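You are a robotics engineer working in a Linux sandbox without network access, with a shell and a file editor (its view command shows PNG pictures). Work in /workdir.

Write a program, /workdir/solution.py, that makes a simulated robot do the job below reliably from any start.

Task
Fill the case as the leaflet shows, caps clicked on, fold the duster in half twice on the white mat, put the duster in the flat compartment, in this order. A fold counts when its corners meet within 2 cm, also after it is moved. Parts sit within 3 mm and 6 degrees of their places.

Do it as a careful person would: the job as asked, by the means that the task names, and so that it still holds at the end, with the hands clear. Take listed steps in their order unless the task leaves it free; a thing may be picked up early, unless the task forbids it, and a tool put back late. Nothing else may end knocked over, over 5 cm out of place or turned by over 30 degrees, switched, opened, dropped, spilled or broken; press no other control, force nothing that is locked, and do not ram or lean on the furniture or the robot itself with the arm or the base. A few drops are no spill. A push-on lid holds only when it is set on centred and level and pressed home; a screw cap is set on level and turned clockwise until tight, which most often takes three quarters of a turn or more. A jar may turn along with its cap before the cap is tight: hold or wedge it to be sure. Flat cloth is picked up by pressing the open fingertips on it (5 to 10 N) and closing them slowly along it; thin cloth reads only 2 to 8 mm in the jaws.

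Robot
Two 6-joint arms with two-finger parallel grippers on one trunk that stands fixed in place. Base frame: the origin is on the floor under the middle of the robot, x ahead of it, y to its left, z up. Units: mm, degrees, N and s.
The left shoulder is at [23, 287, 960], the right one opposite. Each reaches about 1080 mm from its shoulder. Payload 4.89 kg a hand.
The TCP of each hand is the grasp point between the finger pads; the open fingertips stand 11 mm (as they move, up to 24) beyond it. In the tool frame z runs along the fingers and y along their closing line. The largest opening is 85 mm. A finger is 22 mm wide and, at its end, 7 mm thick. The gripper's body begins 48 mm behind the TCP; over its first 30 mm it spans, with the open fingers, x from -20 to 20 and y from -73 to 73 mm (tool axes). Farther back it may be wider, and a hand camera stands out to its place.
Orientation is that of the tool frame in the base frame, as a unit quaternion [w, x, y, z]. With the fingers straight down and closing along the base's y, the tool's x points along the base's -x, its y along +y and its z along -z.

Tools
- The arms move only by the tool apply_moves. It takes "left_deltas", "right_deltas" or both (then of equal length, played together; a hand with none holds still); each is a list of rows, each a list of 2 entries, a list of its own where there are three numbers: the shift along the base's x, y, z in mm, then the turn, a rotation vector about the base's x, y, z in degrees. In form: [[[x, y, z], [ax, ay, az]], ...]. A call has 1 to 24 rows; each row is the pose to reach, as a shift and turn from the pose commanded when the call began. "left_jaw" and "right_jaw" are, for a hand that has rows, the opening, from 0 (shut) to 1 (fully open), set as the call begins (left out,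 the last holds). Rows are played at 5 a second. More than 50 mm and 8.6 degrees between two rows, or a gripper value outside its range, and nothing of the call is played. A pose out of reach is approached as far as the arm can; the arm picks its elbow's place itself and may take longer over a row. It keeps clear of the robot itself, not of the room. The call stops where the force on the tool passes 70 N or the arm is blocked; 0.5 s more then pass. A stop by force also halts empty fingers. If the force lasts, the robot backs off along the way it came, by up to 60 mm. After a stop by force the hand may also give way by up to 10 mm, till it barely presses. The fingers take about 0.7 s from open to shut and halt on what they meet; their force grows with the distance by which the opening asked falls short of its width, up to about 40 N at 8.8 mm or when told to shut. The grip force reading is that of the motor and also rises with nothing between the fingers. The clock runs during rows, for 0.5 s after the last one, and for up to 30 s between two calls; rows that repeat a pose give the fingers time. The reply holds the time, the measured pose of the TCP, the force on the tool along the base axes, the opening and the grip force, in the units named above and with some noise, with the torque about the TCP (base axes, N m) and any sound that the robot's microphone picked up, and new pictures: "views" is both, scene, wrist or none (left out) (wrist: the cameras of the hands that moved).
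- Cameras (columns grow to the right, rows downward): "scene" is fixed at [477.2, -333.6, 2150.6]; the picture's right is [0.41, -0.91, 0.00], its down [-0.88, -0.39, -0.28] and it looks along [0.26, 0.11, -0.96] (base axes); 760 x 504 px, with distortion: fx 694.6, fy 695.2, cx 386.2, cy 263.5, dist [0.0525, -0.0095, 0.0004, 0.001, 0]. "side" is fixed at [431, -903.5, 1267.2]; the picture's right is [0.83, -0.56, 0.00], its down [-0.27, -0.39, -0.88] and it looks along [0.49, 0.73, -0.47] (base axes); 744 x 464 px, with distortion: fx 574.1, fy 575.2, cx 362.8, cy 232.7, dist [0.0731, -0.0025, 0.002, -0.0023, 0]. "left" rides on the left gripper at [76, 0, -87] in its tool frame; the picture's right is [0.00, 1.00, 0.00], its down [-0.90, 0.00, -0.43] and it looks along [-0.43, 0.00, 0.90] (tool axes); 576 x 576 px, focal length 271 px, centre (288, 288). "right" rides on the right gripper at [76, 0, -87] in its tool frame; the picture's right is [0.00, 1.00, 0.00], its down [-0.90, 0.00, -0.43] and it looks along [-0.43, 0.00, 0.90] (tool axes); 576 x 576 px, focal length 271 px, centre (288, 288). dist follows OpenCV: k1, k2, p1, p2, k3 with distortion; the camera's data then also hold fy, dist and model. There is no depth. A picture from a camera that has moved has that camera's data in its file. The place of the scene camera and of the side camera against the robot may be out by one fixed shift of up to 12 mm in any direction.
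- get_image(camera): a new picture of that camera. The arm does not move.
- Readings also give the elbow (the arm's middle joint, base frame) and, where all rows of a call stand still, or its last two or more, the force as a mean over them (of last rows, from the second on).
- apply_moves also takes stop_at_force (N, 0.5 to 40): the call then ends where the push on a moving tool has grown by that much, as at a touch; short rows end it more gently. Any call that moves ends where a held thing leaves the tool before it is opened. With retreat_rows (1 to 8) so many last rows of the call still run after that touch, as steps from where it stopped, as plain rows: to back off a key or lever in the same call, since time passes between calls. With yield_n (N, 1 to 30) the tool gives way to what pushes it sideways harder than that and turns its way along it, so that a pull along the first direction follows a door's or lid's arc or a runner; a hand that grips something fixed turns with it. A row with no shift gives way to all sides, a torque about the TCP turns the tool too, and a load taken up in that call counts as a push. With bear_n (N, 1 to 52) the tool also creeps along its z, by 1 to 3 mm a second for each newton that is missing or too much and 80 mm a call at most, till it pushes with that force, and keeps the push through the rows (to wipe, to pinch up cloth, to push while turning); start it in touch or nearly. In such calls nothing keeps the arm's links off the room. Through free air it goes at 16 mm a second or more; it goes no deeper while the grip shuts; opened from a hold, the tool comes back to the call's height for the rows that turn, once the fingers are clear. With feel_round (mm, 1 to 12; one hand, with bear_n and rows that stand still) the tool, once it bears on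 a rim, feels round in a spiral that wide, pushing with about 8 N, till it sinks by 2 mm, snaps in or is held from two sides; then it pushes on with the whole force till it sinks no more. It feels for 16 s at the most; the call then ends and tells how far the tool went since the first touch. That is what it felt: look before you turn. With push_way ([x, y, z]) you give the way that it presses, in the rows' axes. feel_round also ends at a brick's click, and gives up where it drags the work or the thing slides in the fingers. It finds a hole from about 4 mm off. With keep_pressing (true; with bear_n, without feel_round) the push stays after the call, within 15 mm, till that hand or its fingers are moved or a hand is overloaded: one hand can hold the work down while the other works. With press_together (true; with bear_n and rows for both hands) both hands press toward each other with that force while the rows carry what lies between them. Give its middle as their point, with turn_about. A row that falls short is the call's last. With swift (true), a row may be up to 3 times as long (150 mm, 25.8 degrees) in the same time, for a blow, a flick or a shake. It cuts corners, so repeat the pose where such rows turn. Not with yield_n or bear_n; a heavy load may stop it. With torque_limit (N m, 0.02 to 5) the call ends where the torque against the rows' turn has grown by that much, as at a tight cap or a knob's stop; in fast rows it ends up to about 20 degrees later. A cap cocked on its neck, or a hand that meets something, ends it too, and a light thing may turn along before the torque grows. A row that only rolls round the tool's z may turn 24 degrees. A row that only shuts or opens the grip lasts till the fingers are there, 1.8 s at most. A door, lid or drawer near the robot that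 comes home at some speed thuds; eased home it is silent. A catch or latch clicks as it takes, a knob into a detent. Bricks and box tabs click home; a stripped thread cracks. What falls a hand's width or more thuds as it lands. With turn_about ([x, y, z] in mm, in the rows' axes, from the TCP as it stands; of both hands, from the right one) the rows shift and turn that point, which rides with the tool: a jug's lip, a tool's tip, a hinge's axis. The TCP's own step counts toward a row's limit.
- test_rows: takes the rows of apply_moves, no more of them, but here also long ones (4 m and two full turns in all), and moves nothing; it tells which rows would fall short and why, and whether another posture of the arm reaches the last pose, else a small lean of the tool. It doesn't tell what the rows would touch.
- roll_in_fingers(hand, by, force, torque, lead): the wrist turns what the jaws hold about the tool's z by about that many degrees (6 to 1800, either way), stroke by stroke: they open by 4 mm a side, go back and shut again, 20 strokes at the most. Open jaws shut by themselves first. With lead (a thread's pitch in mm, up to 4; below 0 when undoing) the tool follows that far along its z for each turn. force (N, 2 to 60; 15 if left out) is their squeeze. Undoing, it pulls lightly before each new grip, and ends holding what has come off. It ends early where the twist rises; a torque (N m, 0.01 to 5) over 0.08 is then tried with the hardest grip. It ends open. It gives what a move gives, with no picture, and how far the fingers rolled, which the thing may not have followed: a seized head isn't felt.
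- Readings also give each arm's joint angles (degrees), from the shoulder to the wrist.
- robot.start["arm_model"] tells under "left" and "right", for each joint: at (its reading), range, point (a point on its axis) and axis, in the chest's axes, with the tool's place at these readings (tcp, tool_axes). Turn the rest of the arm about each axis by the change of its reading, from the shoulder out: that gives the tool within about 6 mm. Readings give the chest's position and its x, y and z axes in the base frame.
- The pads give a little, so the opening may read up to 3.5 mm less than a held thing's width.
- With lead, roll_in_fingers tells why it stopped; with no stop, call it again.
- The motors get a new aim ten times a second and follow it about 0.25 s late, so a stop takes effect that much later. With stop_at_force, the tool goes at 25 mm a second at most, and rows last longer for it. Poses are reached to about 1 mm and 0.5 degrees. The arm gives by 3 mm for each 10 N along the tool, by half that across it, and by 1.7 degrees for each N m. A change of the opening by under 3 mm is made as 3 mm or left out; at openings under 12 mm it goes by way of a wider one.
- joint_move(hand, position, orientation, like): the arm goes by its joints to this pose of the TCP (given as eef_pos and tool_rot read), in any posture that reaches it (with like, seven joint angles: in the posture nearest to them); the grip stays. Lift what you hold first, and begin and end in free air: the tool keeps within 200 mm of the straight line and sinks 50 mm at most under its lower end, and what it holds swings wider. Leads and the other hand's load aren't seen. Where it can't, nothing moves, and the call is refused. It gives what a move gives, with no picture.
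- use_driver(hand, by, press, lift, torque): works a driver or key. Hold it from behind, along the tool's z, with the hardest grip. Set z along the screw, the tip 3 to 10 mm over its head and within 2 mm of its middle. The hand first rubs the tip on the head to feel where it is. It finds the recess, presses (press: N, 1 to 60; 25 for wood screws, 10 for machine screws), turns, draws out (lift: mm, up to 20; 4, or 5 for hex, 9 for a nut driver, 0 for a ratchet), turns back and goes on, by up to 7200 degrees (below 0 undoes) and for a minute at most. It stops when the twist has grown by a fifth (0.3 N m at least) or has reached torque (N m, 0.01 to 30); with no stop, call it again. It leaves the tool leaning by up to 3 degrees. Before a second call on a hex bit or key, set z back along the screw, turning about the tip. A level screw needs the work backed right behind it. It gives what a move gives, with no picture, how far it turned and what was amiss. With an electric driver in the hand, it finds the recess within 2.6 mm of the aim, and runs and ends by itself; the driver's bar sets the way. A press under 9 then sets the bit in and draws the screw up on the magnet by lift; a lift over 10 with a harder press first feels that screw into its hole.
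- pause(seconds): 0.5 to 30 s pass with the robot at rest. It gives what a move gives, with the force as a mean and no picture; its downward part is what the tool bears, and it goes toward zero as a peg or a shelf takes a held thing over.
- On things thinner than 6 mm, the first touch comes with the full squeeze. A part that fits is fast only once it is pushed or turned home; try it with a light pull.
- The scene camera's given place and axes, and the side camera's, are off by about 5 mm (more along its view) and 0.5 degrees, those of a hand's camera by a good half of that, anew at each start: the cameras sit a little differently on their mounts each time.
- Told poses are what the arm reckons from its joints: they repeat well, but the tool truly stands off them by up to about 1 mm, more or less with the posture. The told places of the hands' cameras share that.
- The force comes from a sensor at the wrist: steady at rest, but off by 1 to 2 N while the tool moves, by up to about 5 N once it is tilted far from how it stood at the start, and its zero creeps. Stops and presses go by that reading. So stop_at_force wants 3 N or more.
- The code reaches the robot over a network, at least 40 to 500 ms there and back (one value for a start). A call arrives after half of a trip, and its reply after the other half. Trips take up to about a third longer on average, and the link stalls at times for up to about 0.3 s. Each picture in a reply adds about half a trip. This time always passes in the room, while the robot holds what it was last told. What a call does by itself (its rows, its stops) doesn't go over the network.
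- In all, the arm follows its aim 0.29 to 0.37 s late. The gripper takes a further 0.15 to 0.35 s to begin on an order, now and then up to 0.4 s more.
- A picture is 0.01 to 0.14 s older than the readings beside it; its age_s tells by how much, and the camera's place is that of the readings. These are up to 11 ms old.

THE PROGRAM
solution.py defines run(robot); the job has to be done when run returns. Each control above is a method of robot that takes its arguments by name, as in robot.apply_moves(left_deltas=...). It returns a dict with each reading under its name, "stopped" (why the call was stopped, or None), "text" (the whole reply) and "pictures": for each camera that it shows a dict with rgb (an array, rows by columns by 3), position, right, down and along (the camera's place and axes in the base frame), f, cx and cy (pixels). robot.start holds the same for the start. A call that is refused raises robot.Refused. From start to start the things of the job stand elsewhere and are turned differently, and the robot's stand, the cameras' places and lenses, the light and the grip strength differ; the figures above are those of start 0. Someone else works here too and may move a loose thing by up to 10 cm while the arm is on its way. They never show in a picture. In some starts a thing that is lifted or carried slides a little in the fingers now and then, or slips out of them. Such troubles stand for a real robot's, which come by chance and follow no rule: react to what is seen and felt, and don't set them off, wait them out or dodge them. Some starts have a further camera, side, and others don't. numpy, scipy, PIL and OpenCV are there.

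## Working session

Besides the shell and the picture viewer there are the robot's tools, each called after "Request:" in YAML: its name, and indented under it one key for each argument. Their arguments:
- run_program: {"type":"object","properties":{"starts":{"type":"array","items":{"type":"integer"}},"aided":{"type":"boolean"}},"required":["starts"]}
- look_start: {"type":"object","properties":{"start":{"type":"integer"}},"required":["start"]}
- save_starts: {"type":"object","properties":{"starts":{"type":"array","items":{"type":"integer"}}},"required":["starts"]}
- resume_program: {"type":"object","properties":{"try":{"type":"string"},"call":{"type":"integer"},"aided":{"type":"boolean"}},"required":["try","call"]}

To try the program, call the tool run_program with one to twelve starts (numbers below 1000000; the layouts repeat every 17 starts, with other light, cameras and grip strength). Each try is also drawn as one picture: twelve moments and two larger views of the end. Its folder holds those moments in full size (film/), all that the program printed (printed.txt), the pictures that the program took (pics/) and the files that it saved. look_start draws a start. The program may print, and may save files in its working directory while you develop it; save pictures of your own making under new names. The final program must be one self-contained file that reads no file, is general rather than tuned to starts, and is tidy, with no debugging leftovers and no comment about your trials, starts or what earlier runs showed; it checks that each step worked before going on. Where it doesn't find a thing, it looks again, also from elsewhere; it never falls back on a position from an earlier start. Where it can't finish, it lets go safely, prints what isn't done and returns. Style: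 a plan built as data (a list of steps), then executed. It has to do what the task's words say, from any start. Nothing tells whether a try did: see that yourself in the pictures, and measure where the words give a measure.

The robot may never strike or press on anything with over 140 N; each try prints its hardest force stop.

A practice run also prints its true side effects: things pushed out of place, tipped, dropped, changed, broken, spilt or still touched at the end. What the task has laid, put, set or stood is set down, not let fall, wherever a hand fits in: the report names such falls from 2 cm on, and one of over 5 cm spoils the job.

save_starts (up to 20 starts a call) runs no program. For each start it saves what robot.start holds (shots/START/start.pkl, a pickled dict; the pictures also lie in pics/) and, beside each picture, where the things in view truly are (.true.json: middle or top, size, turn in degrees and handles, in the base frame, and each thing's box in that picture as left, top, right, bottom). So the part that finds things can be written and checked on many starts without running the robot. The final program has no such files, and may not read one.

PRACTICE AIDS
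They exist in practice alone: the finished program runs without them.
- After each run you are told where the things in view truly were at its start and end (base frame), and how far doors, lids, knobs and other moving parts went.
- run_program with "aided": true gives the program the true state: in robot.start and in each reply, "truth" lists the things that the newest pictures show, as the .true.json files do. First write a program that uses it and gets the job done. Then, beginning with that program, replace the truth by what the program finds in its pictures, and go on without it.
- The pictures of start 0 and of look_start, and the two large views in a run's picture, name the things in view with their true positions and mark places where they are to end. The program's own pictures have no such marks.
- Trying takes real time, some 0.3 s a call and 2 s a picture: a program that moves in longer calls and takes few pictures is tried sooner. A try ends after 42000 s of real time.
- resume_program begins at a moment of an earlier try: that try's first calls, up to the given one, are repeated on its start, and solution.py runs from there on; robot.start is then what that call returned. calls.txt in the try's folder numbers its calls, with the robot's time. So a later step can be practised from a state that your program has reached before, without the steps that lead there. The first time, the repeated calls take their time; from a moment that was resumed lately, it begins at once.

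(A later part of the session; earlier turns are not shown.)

```bash
cd /workdir && wc -l src/*.py && cat build.sh
```

```text
  134 src/a_base.py
  225 src/b_rig.py
   93 src/c_set.py
  201 src/d_vision.py
  389 src/e_bench.py
  172 src/f_outline.py
  533 src/g_duster.py
   58 src/z_plan.py
 1805 total
#!/bin/bash
# ./build.sh            -> clean program ; ./build.sh exp/x.py -> with dev hooks (+ experiment overriding run)
cd /workdir
if [ -z "$1" ]; then cat src/*.py > solution.py; else cat src/*.py exp/dev.py "$@" > solution.py; fi
python3 -c "exec(compile(open('solution.py').read(),'solution.py','exec'))" && wc -l solution.py; date
```

```bash
cd /workdir && cat src/a_base.py src/b_rig.py
```

```text
"""Fill the eyepiece case, click the caps on, fold the duster twice and put it away."""
import contextlib
import itertools
from dataclasses import dataclass

import cv2
import numpy as np
from scipy.optimize import least_squares
from scipy.spatial.transform import Rotation

LEFT, RIGHT = "left", "right"
HANDS = (LEFT, RIGHT)
UP = np.array([0.0, 0.0, 1.0])
JAW_MAX = 85.0
CAMERA = np.array([76.0, 0.0, -87.0])  # hand camera in the tool frame
TIP = 24.0  # how far the shut fingertips stand beyond the TCP


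class Trouble(Exception):
    """A step cannot be finished."""


# ---------------------------------------------------------------- geometry

def vec(*values):
    return np.array(values, float)


def at(xy, z):
    return vec(xy[0], xy[1], z)


def norm(v):
    return float(np.linalg.norm(v))


def unit(v):
    return np.asarray(v, float) / max(norm(v), 1e-9)


def heading(angle):
    return vec(np.cos(np.radians(angle)), np.sin(np.radians(angle)))


def bearing(v):
    return float(np.degrees(np.arctan2(v[1], v[0])))


def wrap(angle, period=360.0):
    return (angle + period / 2) % period - period / 2


def ramp(x, zero, one):
    return np.clip((x - zero) / (one - zero), 0, 1)


def cross2(a, b):
    return a[..., 0] * b[..., 1] - a[..., 1] * b[..., 0]


def turn(axis, angle):
    return Rotation.from_euler(axis, angle, degrees=True)


def tool(yaw=0.0, lean=0.0):
    """Fingers down, closing across the bearing `yaw`, their tips leaning towards it by `lean`."""
    return turn("z", yaw) * turn("y", -lean) * Rotation.from_quat([0, 1, 0, 0])


# ---------------------------------------------------------------- arm

class Arm:
    """Reach of one arm, from the robot's own arm model."""

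    def __init__(self, model, chest):
        points = np.array(model["point"], float)
        axes = np.array(model["axis"], float)
        tcp = np.array(model["tcp"], float)
        along = np.array(model["tool_axes"], float)[2]
        flat = lambda v: v - axes[1] * (v @ axes[1])
        self.base = points[0] + chest
        self.upper = norm(flat(points[3] - points[1]))
        self.fore = norm(flat(points[4] - points[3]))
        self.hand = float((tcp - points[5]) @ along)
        wrist = tcp - self.hand * along
        self.knuckle = norm(wrist - points[5])
        self.offset = float((wrist - points[0]) @ axes[1])

    def plane(self, position, rotation):
        """Bearing of the arm's plane, and the way from the shoulder to the forearm's end."""
        along = rotation.apply(UP)
        wrist = position - self.hand * along - self.base
        radius = max(norm(wrist[:2]), abs(self.offset) + 1)
        azimuth = bearing(wrist) - np.degrees(np.arcsin(self.offset / radius))
        normal = at(heading(azimuth + 90), 0)
        end = wrist - self.offset * normal - self.knuckle * unit(np.cross(along, normal))
        return azimuth, end

    def slack(self, position, rotation):
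        """Millimetres that the arm has to spare at this pose, before it is stretched out or meets its shoulder."""
        wrist = position - self.hand * rotation.apply(UP) - self.base
        return min(self.upper + self.fore - norm(self.plane(position, rotation)[1]),
                   norm(wrist[:2]) - 280 + 0.8 * max(wrist[2] - 72, 0))

    def radial(self, position):
        return bearing(np.asarray(position)[:2] - self.base[:2])

    def eased(self, position, rotation, slack=18.0):
        """The rotation, leaned outwards or inwards no more than it takes to reach the position."""
        axis = at(heading(self.radial(position) - 90), 0)
        outwards = 1 if norm(position[:2] - self.base[:2]) > 500 else -1
        for lean in outwards * np.arange(0, 62, 2):
            leaned = Rotation.from_rotvec(axis * lean, degrees=True) * rotation
            if self.slack(position, leaned) >= slack:
                break
        return leaned

    def bend(self, position, rotation):
        """Angle of the first wrist joint, which ends at 273 degrees."""
        azimuth, end = self.plane(position, rotation)
        out, along, reach = at(heading(azimuth), 0), rotation.apply(UP), norm(end)
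        fore = np.arccos(np.clip((self.fore ** 2 + reach ** 2 - self.upper ** 2) / (2 * self.fore * reach), -1, 1))
        return float(np.degrees(np.arctan2(end @ out, end[2]) + fore + np.arctan2(along @ out, -along[2])))

    def skew(self, position, rotation):
        """Angle between the hand and the arm's plane; at 90 degrees the wrist locks."""
        normal = at(heading(self.plane(position, rotation)[0] + 90), 0)
        return float(np.degrees(np.arcsin(abs(rotation.apply(UP) @ normal))))

    def twist(self, position, rotation):
        """Turn of the last wrist joint, 0 with the camera towards the shoulder."""
        normal = at(heading(self.plane(position, rotation)[0] + 90), 0)
        local = rotation.inv().apply(normal)
        return float(np.degrees(np.arctan2(-local[0], local[1])))


# ---------------------------------------------------------------- cameras

class View:
    """One picture with the camera's place and lens."""

    def __init__(self, picture, mount=None, jaws_open=False):
        self.rgb = np.ascontiguousarray(picture["rgb"])
        self.free = np.ones(self.rgb.shape[:2], np.uint8)  # where the picture shows the room
        if mount is not None:
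            self.free[318:] = 0
            self.free[318:440, 212:364] = jaws_open
        self.told_position = np.array(picture["position"], float)
        told = np.column_stack([picture[k] for k in ("right", "down", "along")])
        self.told_axes = Rotation.from_matrix(told).as_matrix()
        self.focal = vec(picture["f"], picture.get("fy", picture["f"]))
        self.centre = vec(picture["cx"], picture["cy"]) - 0.5
        self.dist = np.array(picture.get("dist", np.zeros(5)), float)
        self.correct(np.zeros(6) if mount is None else mount)

    def correct(self, mount):
        """Apply a shift (mm) and a turn (degrees) of the camera, both in its own axes."""
        self.position = self.told_position + self.told_axes @ mount[:3]
        self.axes = self.told_axes @ Rotation.from_rotvec(mount[3:], degrees=True).as_matrix()

    def project(self, points):
        local = (np.asarray(points, float) - self.position) @ self.axes
        depth = np.maximum(local[..., 2], 1.0)
        x, y = np.clip(local[..., 0] / depth, -2, 2), np.clip(local[..., 1] / depth, -2, 2)
        k1, k2, p1, p2, k3 = self.dist
        r2 = x * x + y * y
        gain = 1 + r2 * (k1 + r2 * (k2 + r2 * k3))
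        bent = np.stack([x * gain + 2 * p1 * x * y + p2 * (r2 + 2 * x * x),
                         y * gain + 2 * p2 * x * y + p1 * (r2 + 2 * y * y)], -1)
        return bent * self.focal + self.centre

    def on_plane(self, pixels, z):
        """Where the rays through the pixels meet the height z."""
        pixels = np.asarray(pixels, float)
        scaled = ((pixels - self.centre) / self.focal).reshape(-1, 1, 2)
        ideal = cv2.undistortPoints(scaled, np.eye(3), self.dist).reshape(pixels.shape)
        rays = np.concatenate([ideal, np.ones_like(ideal[..., :1])], -1) @ self.axes.T
        return self.position + rays * ((z - self.position[2]) / rays[..., 2])[..., None]

    def sees(self, pixels):
        """Whether pixels lie in the picture and are not known to be hidden."""
        inside = ((pixels >= 2) & (pixels < vec(*self.free.shape[::-1]) - 3)).all(-1)
        return inside & (self.sample(pixels, self.free) > 0)

    def hide(self, points):
        """Take what lies behind a solid, given by points round it, for unseen."""
        cv2.fillConvexPoly(self.free, cv2.convexHull(self.project(points).round().astype(np.int32)), 0)

    def sample(self, pixels, image=None):
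        image = self.rgb if image is None else image
        grid = np.asarray(pixels, np.float32)
        flat = grid.reshape(-1, grid.shape[-2] if grid.ndim > 1 else 1, 2)
        values = cv2.remap(image, flat, None, cv2.INTER_LINEAR, borderMode=cv2.BORDER_REPLICATE)
        return values.reshape(grid.shape[:-1] + image.shape[2:])


class Plan:
    """A picture redrawn as a ground plan at one height; columns run along x, rows along y."""

    def __init__(self, view, middle, half, z, scale=1.0):
        self.view, self.scale = view, scale
        self.origin = np.asarray(middle[:2], float) - half
        xs, ys = (np.arange(0, 2 * h, scale) for h in np.broadcast_to(half, 2))
        x, y = np.meshgrid(xs + self.origin[0], ys + self.origin[1])
        self.pixels = view.project(np.stack([x, y, np.full_like(x, z)], -1))
        self.seen = view.sees(self.pixels)

    def of(self, image):
        """An image that is aligned with the picture, redrawn; zero where the picture shows nothing."""
        values = self.view.sample(self.pixels, image.astype(np.float32))
        values[~self.seen] = 0
        return values

    @property
    def rgb(self):
        return self.of(self.view.rgb)

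    def ring_mean(self, image, inner, outer):
        """For each cell, the mean of the redrawn image over a ring (mm) round it."""
        reach = np.arange(-np.ceil(outer / self.scale), np.ceil(outer / self.scale) + 1) * self.scale
        radius = np.hypot(*np.meshgrid(reach, reach))
        soft = self.scale / 2
        kernel = ramp(radius, outer + soft, outer - soft) * (ramp(radius, inner - soft, inner + soft) if inner else 1)
        return cv2.filter2D(self.of(image), -1, kernel / kernel.sum(), borderType=cv2.BORDER_CONSTANT)

    def peaks(self, score, least, apart, count):
        """(score, place) of the best cells, at least `apart` mm from each other."""
        score, found = score.astype(np.float32), []
        while len(found) < count:
            _, best, _, cell = cv2.minMaxLoc(score)
            if best < least:
                break
            found.append((best, self.place(cell)))
            cv2.circle(score, cell, int(apart / self.scale), 0, -1)
        return found

    def place(self, cells):
        return self.origin + np.asarray(cells, float) * self.scale

    def places(self):
        return self.place(np.stack(np.indices(self.seen.shape)[::-1], -1))

    def cell(self, places):
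        return (np.asarray(places, float)[..., :2] - self.origin) / self.scale


# ---------------------------------------------------------------- motion

class Rig:
    """The robot's controls, with absolute poses and the latest readings."""

    def __init__(self, robot):
        self.robot = robot
        self.reading = robot.start
        chest = np.array(robot.start["chest position"], float)
        self.arms = {hand: Arm(robot.start["arm_model"][hand], chest) for hand in HANDS}
        self.mounts = {hand: np.zeros(6) for hand in HANDS}
        self.snaps = 0

    def position(self, hand):
        return np.array(self.reading[hand + "_eef_pos"], float)

    def rotation(self, hand):
        w, x, y, z = self.reading[hand + "_tool_rot"]
        return Rotation.from_quat([x, y, z, w])

    def force(self, hand):
        return np.array(self.reading[hand + "_contact_force"], float)

    def gap(self, hand):
        return float(self.reading[hand + "_finger_gap"])

    def call(self, control, **arguments):
        reply = getattr(self.robot, control)(**arguments)
        if LEFT + "_eef_pos" in reply:
            self.reading = reply
        self.snaps += any(sound in str(reply.get("heard")) for sound in ("snap", "click"))
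        return reply

    def view(self, camera):
        reply = self.call("get_image", camera=camera)
        return View(reply["pictures"][camera], self.mounts.get(camera), camera in HANDS and self.gap(camera) > 80)

    def turning(self, hand, start, end):
        """Rotation along a leg as a function of its fraction, never through the wrist's stop."""
        first, last = (self.arms[hand].twist(*pose) for pose in (start, end))
        roll = first - last if abs(first - last) > 130 else 0.0
        rest = (end[1] * turn("z", -roll) * start[1].inv()).as_rotvec()
        angle = abs(roll) + np.degrees(norm(rest))
        return angle, lambda f: Rotation.from_rotvec(rest * f) * start[1] * turn("z", roll * f)

    def move(self, paths, jaw=None, step=46.0, spin=8.0, dwell=0, **options):
        """Take each hand through its list of (position, rotation); None keeps either as it is.

        Returns why the robot stopped early, or None.
        """
        rows = {hand: [] for hand in paths}
        now = {hand: (self.position(hand), self.rotation(hand)) for hand in paths}
        for leg in zip(*paths.values()):
            ends = {hand: (now[hand][0] if p is None else np.asarray(p, float),
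                           now[hand][1] if r is None else r) for hand, (p, r) in zip(paths, leg)}
            turns = {hand: self.turning(hand, now[hand], ends[hand]) for hand in paths}
            count = max(max(norm(ends[h][0] - now[h][0]) / step, turns[h][0] / spin) for h in paths)
            count = max(1, int(np.ceil(count - 1e-6)))
            for hand in paths:
                shift = ends[hand][0] - now[hand][0]
                rows[hand] += [(now[hand][0] + shift * i / count, turns[hand][1](i / count))
                               for i in range(1, count + 1)]
            now = ends
        for poses in rows.values():
            poses += poses[-1:] * dwell
        total = len(next(iter(rows.values())))
        size = int(np.ceil(total / np.ceil(total / 24)))
        origins = {hand: (self.position(hand), self.rotation(hand)) for hand in paths}
        for first in range(0, total, size):
            arguments = dict(options)
            for hand, poses in rows.items():
                p0, r0 = poses[first - 1] if first else origins[hand]
                arguments[hand + "_deltas"] = [
                    [(p - p0).tolist(), (r * r0.inv()).as_rotvec(degrees=True).tolist()]
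                    for p, r in poses[first:first + size]]
                opening = jaw.get(hand) if isinstance(jaw, dict) else jaw
                if opening is not None:
                    arguments[hand + "_jaw"] = float(np.clip(opening / JAW_MAX, 0, 1))
            stopped = self.call("apply_moves", **arguments)["stopped"]
            if stopped:
                return stopped
        return None

    def go(self, hand, position=None, rotation=None, **options):
        return self.move({hand: [(position, rotation)]}, **options)

    def shift(self, hands, by, **options):
        return self.move({hand: [(self.position(hand) + by, None)] for hand in hands}, **options)

    def stay(self, hands, **options):
        return self.move({hand: [(None, None)] for hand in hands}, **options)

    def travel(self, goals, level, **options):
        """Go to each hand's (position, rotation), sideways only at or above the height `level`."""
        paths = {}
        for hand, (position, rotation) in goals.items():
            arm, here, held = self.arms[hand], self.position(hand), self.rotation(hand)
            rise, above = at(here, max(here[2], level)), at(position, max(position[2], level))
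            paths[hand] = [(rise, arm.eased(rise, held, 8)), (above, arm.eased(above, rotation, 8)),
                           (position, rotation)]
        stands = {hand: [self.position(hand)] + [p for p, _ in path] for hand, path in paths.items()}
        legs = [i for i in range(3) if i == 1 or any(norm(s[i + 1] - s[i]) > 1 for s in stands.values())]
        return self.move({hand: [path[i] for i in legs] for hand, path in paths.items()}, **options)

    def viewpoint(self, hand, target, distance, yaw, lean=0.0):
        """Tool pose that has the target in the middle of the free part of the hand's picture."""
        ray = turn("y", -6).apply(UP)
        for extra in range(0, 45, 3):
            rotation = tool(yaw, lean + extra)
            position = target - rotation.apply(CAMERA + ray * distance)
            if self.arms[hand].slack(position, rotation) > 15:
                break
        return position, rotation
```

```bash
cd /workdir && cat src/c_set.py src/d_vision.py
```

```text
# ---------------------------------------------------------------- the set and its case

@dataclass
class Kind:
    """One sort of part. All are round and stand upright; heights count from the foot."""
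    radius: float
    height: float
    grip: float  # height of the finger pads' hold; 0 is as low as the table allows
    marks: list  # rings that give it away: (colours, height, inner and outer radius, share that will do)
    edges: list  # circles that show sharply: (height, radius, degrees to each side of the camera)
    bands: list = ()  # what its side shows, the waist first: (colours, from and to which height, radius)
    count: int = 1

    @property
    def waist(self):
        return sum(self.bands[0][1:3]) / 2


def eyepiece(colour):
    marks = [(colour, 62, 11.5, 14.5, 1), ("lens", 61, 0, 8, 0.9), (f"{colour} lens dark", 44, 13, 17, 0.8)]
    bands = [(colour, 22, 33, 18.5), ("grey", 0, 22, 13), ("dark", 33, 48, 18.5), ("dark", 48, 62, 15.5)]
    return Kind(18.5, 62, 46, marks, [(62, 14.9, 180), (62, 11.1, 180)], bands)


def cap(colour, radius, count=1):
    marks = [(colour, 14, 0, radius / 2, 1), (colour, 14, radius - 4, radius - 1.5, 1),
             ("table", 7, radius + 6, radius + 10, 0.9), (f"not {colour}", 7, radius + 4, radius + 8, 1)]
    return Kind(radius, 14, 0, marks, [(14, radius - 0.1, 180)], count=count)


KINDS = {
    "blower": Kind(22.5, 102, 42, [("orange", 18, 10, 16, 1), ("orange", 43, 15, 22, 1), ("orange", 66, 11, 17, 1)],
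                   [(71.5, 5.5, 80)],
                   [("orange", 18, 68, 17), ("dark", 0, 8, 14), ("dark", 8, 16, 14), ("dark", 78, 98, 2)]),
    "red eyepiece": eyepiece("red"),
    "yellow eyepiece": eyepiece("yellow"),
    "blue eyepiece": eyepiece("blue"),
    "tube": Kind(19.5, 78, 56, [("yellow white", 78, 16.5, 19, 1), ("yellow", 78, 16.5, 19, 0.6),
                                ("table teal white", 76, 0, 11, 0.9)], [(78, 19.1, 180), (78, 15.9, 180)],
                 [("yellow", 22, 60, 18), ("grey", 0, 22, 13), ("yellow", 60, 78, 19)]),
    "bottle": Kind(13, 80, 48, [("white", 80, 0, 7.5, 1), ("not white", 80, 10, 15, 0.35), ("teal", 30, 0, 15, 0.3),
                                ("teal white", 25, 0, 11, 0.9), ("teal white", 55, 0, 11, 0.9),
                                ("table teal", 52, 10, 12.5, 0.5), ("not white", 10, 17, 23, 0.75)],
                   [(80, 8, 180), (65, 8.2, 70), (44, 12.7, 70)],
                   [("white", 30, 45, 13), ("teal", 0, 30, 12), ("teal", 45, 62, 10), ("white", 64, 80, 8)]),
    "green cap": cap("green", 22.5),
    "white cap": cap("white", 19, 3),
    "teal cap": cap("teal", 11),
}
BULB = (43.0, vec(22.8, 22.8, 35.6))  # the blower's bulb: height of its middle, and its half axes
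TABLE = 740.0
WALL = TABLE + 24  # top of the case
RIM = TABLE + 22  # top of the block with the holes
BED = TABLE + 5  # floor of the holes and of the compartment
MAT = 336.0
CASE = vec(324, 198)
PITCH = 62.0
# Places in the case's own axes: from its middle towards the holes, and to the left of that.
DOTS = {"red": vec(34.5, PITCH), "yellow": vec(34.5, 0), "blue": vec(34.5, -PITCH)}
HOLES = {"red eyepiece": vec(60.5, PITCH), "yellow eyepiece": vec(60.5, 0), "blue eyepiece": vec(60.5, -PITCH),
         "blower": vec(125.5, PITCH), "bottle": vec(125.5, 0), "tube": vec(125.5, -PITCH)}
OVERLAP = 11.0  # how far a cap reaches down over its part
COMPARTMENT = vec(-65.5, 0)
HOLLOW = vec(182, 188)  # size of the compartment


class Case:
    def __init__(self, middle, yaw):
        self.middle, self.yaw = np.asarray(middle, float), float(yaw)

    @classmethod
    def through(cls, dots):
        """The case whose dots lie at the given places."""
        names = [name for name in DOTS if name in dots]
        case = cls((0, 0), wrap(bearing(dots[names[0]] - dots[names[-1]]) - 90))
        return cls(np.mean([dots[name] - case.place(DOTS[name]) for name in names], axis=0), case.yaw)

    def place(self, local):
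        local = np.asarray(local, float)
        return self.middle + local[..., :1] * heading(self.yaw) + local[..., 1:] * heading(self.yaw + 90)

    def local(self, places):
        return (np.asarray(places, float)[..., :2] - self.middle) @ np.column_stack(
            [heading(self.yaw), heading(self.yaw + 90)])

    def ground(self, place):
        """The point of the table, or of the case, that lies beneath a place."""
        local = self.local(place)
        if (np.abs(local - COMPARTMENT) < HOLLOW / 2).all():
            return at(place, BED)
        return at(place, RIM if (np.abs(local) < CASE / 2).all() else TABLE)


# ---------------------------------------------------------------- finding things

def colours(view):
    """Soft masks of the colours that tell the things apart."""
    blurred = cv2.GaussianBlur(view.rgb.astype(np.float32) / 255, (0, 0), 0.5)
    hue, sat, value = np.moveaxis(cv2.cvtColor(blurred, cv2.COLOR_RGB2HSV), -1, 0)

    def hued(middle, half, least):
        return (ramp(np.abs(wrap(hue - middle)), half + 5, half) * ramp(sat, least - 0.1, least)
                * ramp(value, 0.08, 0.16))

    teal = hued(182, 16, 0.3)
    table = cv2.blur(teal * value, (121, 121)) / (cv2.blur(teal, (121, 121)) + 1e-3) + 1e-3
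    light = ramp(value / table, 1.12, 1.35)
    grey = ramp(sat, 0.28, 0.16)
    return {"red": hued(351, 16, 0.3), "orange": hued(18, 6, 0.55), "yellow": hued(48, 14, 0.3),
            "green": hued(131, 16, 0.35), "blue": hued(223, 12, 0.35), "lens": hued(233, 11, 0.25),
            "teal": teal * light, "table": teal * (1 - light), "grey": grey,
            "white": grey * ramp(value, 0.35, 0.5), "dark": ramp(value, 0.45, 0.3) * ramp(sat, 0.55, 0.4),
            "purple": hued(278, 33, 0.22)}


def mask_of(masks, names):
    """The mask of any of the named colours, or after "not" of none of them."""
    mask = np.minimum(sum(masks[name] for name in names.split() if name != "not"), 1)
    return 1 - mask if names.startswith("not") else mask


def oblong_mean(plan, mask, inner, outer):
    """For each cell, the mean of a mask between two rectangles (half sizes in mm) round it."""
    sizes = [2 * np.round(np.broadcast_to(half, 2) / plan.scale).astype(int) + 1 for half in (inner, outer)]
    small, large = (cv2.boxFilter(plan.of(mask), -1, size.tolist(), normalize=False,
                                  borderType=cv2.BORDER_CONSTANT) for size in sizes)
    return (large - small) / (sizes[1].prod() - sizes[0].prod())


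def find_mat(view, middle, half, scale):
    """The middle of the white mat, or None."""
    masks, plan = colours(view), Plan(view, middle, half, TABLE + 2, scale)
    score = (oblong_mean(plan, mask_of(masks, "white purple"), 0, MAT / 2 - 2)
             * oblong_mean(plan, mask_of(masks, "table teal"), MAT / 2, MAT / 2 + 20)
             * ramp(oblong_mean(plan, masks["purple"], 0, MAT / 2), 0.01, 0.04))
    found = plan.peaks(score, 0.25, MAT, 1)
    return found[0][1] if found else None


def guess_case(view, middle, half):
    """Places where the case may lie, the likeliest first."""
    masks, plan = colours(view), Plan(view, middle, half, RIM, 6)
    score = (oblong_mean(plan, mask_of(masks, "grey dark"), 0, CASE / 2 - 10)
             * oblong_mean(plan, mask_of(masks, "table teal"), CASE / 2, CASE / 2 + 30))
    return [place for _, place in plan.peaks(score, 0.15, 200, 3)]


def find_dots(view, middle, half):
    """Pixels of the case's coloured dots within `half` mm of a place; two of the three will do."""
    masks, plan = colours(view), Plan(view, middle, half, RIM)
    around = plan.ring_mean(masks["grey"], 7, 9)
    whole = plan.ring_mean(view.free, 0, 7) > 0.99
    spots = {name: plan.peaks(plan.ring_mean(masks[name], 0, 4) * around * whole, 0.3, 10, 4) for name in DOTS}
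    best = (0, {})
    for names in [tuple(DOTS), *itertools.combinations(DOTS, 2)]:
        for chosen in itertools.product(*(spots[name] for name in names)):
            places = {name: place for name, (_, place) in zip(names, chosen)}
            case = Case.through(places)
            if abs(case.yaw) < 60 and all(norm(case.place(DOTS[n]) - places[n]) < 3 for n in names):
                best = max(best, (sum(score for score, _ in chosen), places), key=lambda b: b[0])
    pixels = {}
    for name, place in best[1].items():
        close = Plan(view, place, 8, RIM, 0.25)
        chroma = np.ptp(close.rgb, axis=-1)
        moments = cv2.moments(ramp(chroma, 0.3 * chroma.max(), 0.7 * chroma.max()))
        cell = vec(moments["m10"], moments["m01"]) / moments["m00"]
        pixels[name] = view.project(at(close.place(cell), RIM))
    return pixels


def case_from(view, dots):
    return Case.through({name: view.on_plane(pixel, RIM)[:2] for name, pixel in dots.items()})


def mat_edges(view, middle):
    """(outward bearing, pixel) for points on the edges of the mat that lies about the given place."""
    masks, found = colours(view), []
    images = (masks["white"], mask_of(masks, "table teal"), view.rgb[..., 0].astype(np.float32))
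    depths = np.arange(-45, 45, 0.5)
    for angle, along in itertools.product((0, 90, 180, 270), range(-135, 136, 15)):
        places = middle + (MAT / 2 + depths[:, None]) * heading(angle) + along * heading(angle + 90)
        pixels = view.project(np.column_stack([places, np.full(len(places), TABLE + 2)]))
        white, table, red = (view.sample(pixels, image) * view.sees(pixels) for image in images)
        step = [white[i - 18:i - 6].mean() * table[i + 6:i + 18].mean() for i in range(18, len(depths) - 18)]
        if max(step) > 0.6:
            i = 18 + int(np.mean(np.flatnonzero(step > 0.9 * max(step))))
            share = ramp(red[i - 12:i + 12], red[i + 12:i + 18].mean(), red[i - 18:i - 12].mean())
            found.append((angle, pixels[int(round(i - 12.5 + share.sum()))]))
    return found


def fit_mount(sightings, errors, first):
    """How a hand camera truly sits, a thing's measures and the misfit, from (view, marks) at several poses."""
    def misfit(x):
        for view, _ in sightings:
            view.correct(x[:6])
        return np.concatenate([x[:3] / 3, x[3:6] / 0.3] + [errors(*sighting, x[6:]) for sighting in sightings])

    fit = least_squares(misfit, np.r_[np.zeros(6), first], loss="soft_l1", f_scale=2)
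    return fit.x[:6], fit.x[6:], float(np.sqrt(np.mean(fit.fun ** 2)))


def dot_errors(view, dots, pose):
    case = Case(pose[:2], pose[2])
    return np.ravel([view.project(at(case.place(DOTS[name]), RIM)) - pixel for name, pixel in dots.items()]) / 0.25


def mat_errors(view, edges, pose):
    angles, pixels = (np.array(column, float) for column in zip(*edges))
    places = view.on_plane(pixels, TABLE + 2)[:, :2] - pose[:2]
    return (places * heading(angles + pose[2]).T).sum(1) - MAT / 2


def likeness(view, masks, name, foot, half):
    """A ground plan, how much each of its cells looks like the part's foot, and where that can be told."""
    score, seen = 1.0, True
    for names, height, inner, outer, enough in KINDS[name].marks:
        if foot[2] > TABLE and (names == "table" or names.startswith("not")):
            continue
        plan = Plan(view, foot, half, foot[2] + height, 2.0)
        shown = plan.ring_mean(view.free, inner, outer)
        share = plan.ring_mean(mask_of(masks, names), inner, outer) / np.maximum(shown, 0.1)
        score = score * ramp(share, 0, enough)
        seen = seen & (shown > (0.5 if outer > KINDS[name].radius else 0.9))
    return plan, score * seen, seen


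def lying_likeness(view, masks, kind, poses):
    """How much it looks as if a part lay at each pose: its waist's x and y, and the bearing of its top."""
    way, score = heading(poses[:, 2]).T[:, None], 1.0
    for names, low, high, radius in kind.bands:
        along, angle = np.mgrid[low + 1:high - 1:4j, -70:70:5j].reshape(2, -1, 1)
        up, aside = radius * heading(angle)
        places = poses[:, None, :2] + way * (along - kind.waist) + way[..., ::-1] * (-1, 1) * aside
        pixels = view.project(np.dstack([places, np.tile(TABLE + kind.radius + up.T, (len(poses), 1))]))
        score = score * (view.sample(pixels, mask_of(masks, names)) * view.sees(pixels)).mean(1)
    return score


def find_lying(view, name, least):
    """(place of its waist, bearing of its top) for a part that lies on its side, or None."""
    kind, masks = KINDS[name], colours(view)
    if not kind.bands:
        return None
    plan = Plan(view, view.position, view.position[2] - TABLE, TABLE + 1.8 * kind.radius, 3.0)
    waist, foot = (mask_of(masks, band[0]) for band in kind.bands[:2])
    seeds = plan.peaks(plan.ring_mean(waist, 0, 5) * ramp(plan.ring_mean(foot, 12, 36), 0, 0.05), 0.5, 7, 300)
    if not seeds:
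        return None
    poses = np.array([(*place, top) for _, place in seeds for top in range(0, 360, 15)])
    for step in (2.5, 1.2, 0.6):
        best = poses[np.argsort(lying_likeness(view, masks, kind, poses))[-12:]]
        poses = (best[:, None] + step * np.mgrid[-2:3, -2:3, -4:5:2].reshape(3, -1).T).reshape(-1, 3)
    score = lying_likeness(view, masks, kind, poses)
    *place, top = poses[score.argmax()]
    return (vec(*place), top) if score.max() > least else None


def envelope(name, foot):
    """Points round a standing part."""
    kind = KINDS[name]
    ring = (kind.radius + 2) * heading(np.arange(0, 360, 30)).T
    return np.array([foot + at(point, z) for point in ring for z in (0, min(kind.height, 82))])


def edge_lines(name, foot, eye):
    """The lines along which a part shows sharp edges to a camera at `eye`."""
    lines = []
    for height, radius, half in KINDS[name].edges:
        angles = bearing(eye - foot) + np.linspace(-half, half, int(half / 3))
        lines.append(foot + np.column_stack([radius * heading(angles).T, np.full(len(angles), height)]))
    if name == "blower":
        middle, axes = foot + UP * BULB[0], BULB[1]
        sight = (eye - middle) / axes
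        across = unit(np.cross(sight, vec(0.3, 1, 0)))
        circle = heading(np.linspace(0, 360, 90)).T @ np.array([across, np.cross(unit(sight), across)])
        lines.append(middle + axes * (sight / norm(sight) ** 2 + circle * np.sqrt(1 - norm(sight) ** -2)))
    return lines


def fit_part(view, name, foot):
    """The place of a part to a fraction of a millimetre, from its edges and a rough place."""
    image = cv2.GaussianBlur(view.rgb.astype(np.float32), (0, 0), 0.7)
    for step, count in ((0.8, 8), (0.2, 5)):
        lines = edge_lines(name, foot, view.position)
        tangents = np.vstack([np.gradient(view.project(line), axis=0) for line in lines])
        normals = 0.7 * tangents[:, ::-1] * (1, -1) / np.linalg.norm(tangents, axis=1, keepdims=True)
        shifts = step * np.array([(i, j, 0) for i in range(-count, count + 1) for j in range(-count, count + 1)])
        pixels = view.project(np.vstack(lines) + shifts[:, None])
        contrast = np.linalg.norm(view.sample(pixels + normals, image) - view.sample(pixels - normals, image), axis=2)
        foot = foot + shifts[np.sqrt(contrast).mean(1).argmax()]
    return foot[:2]
```

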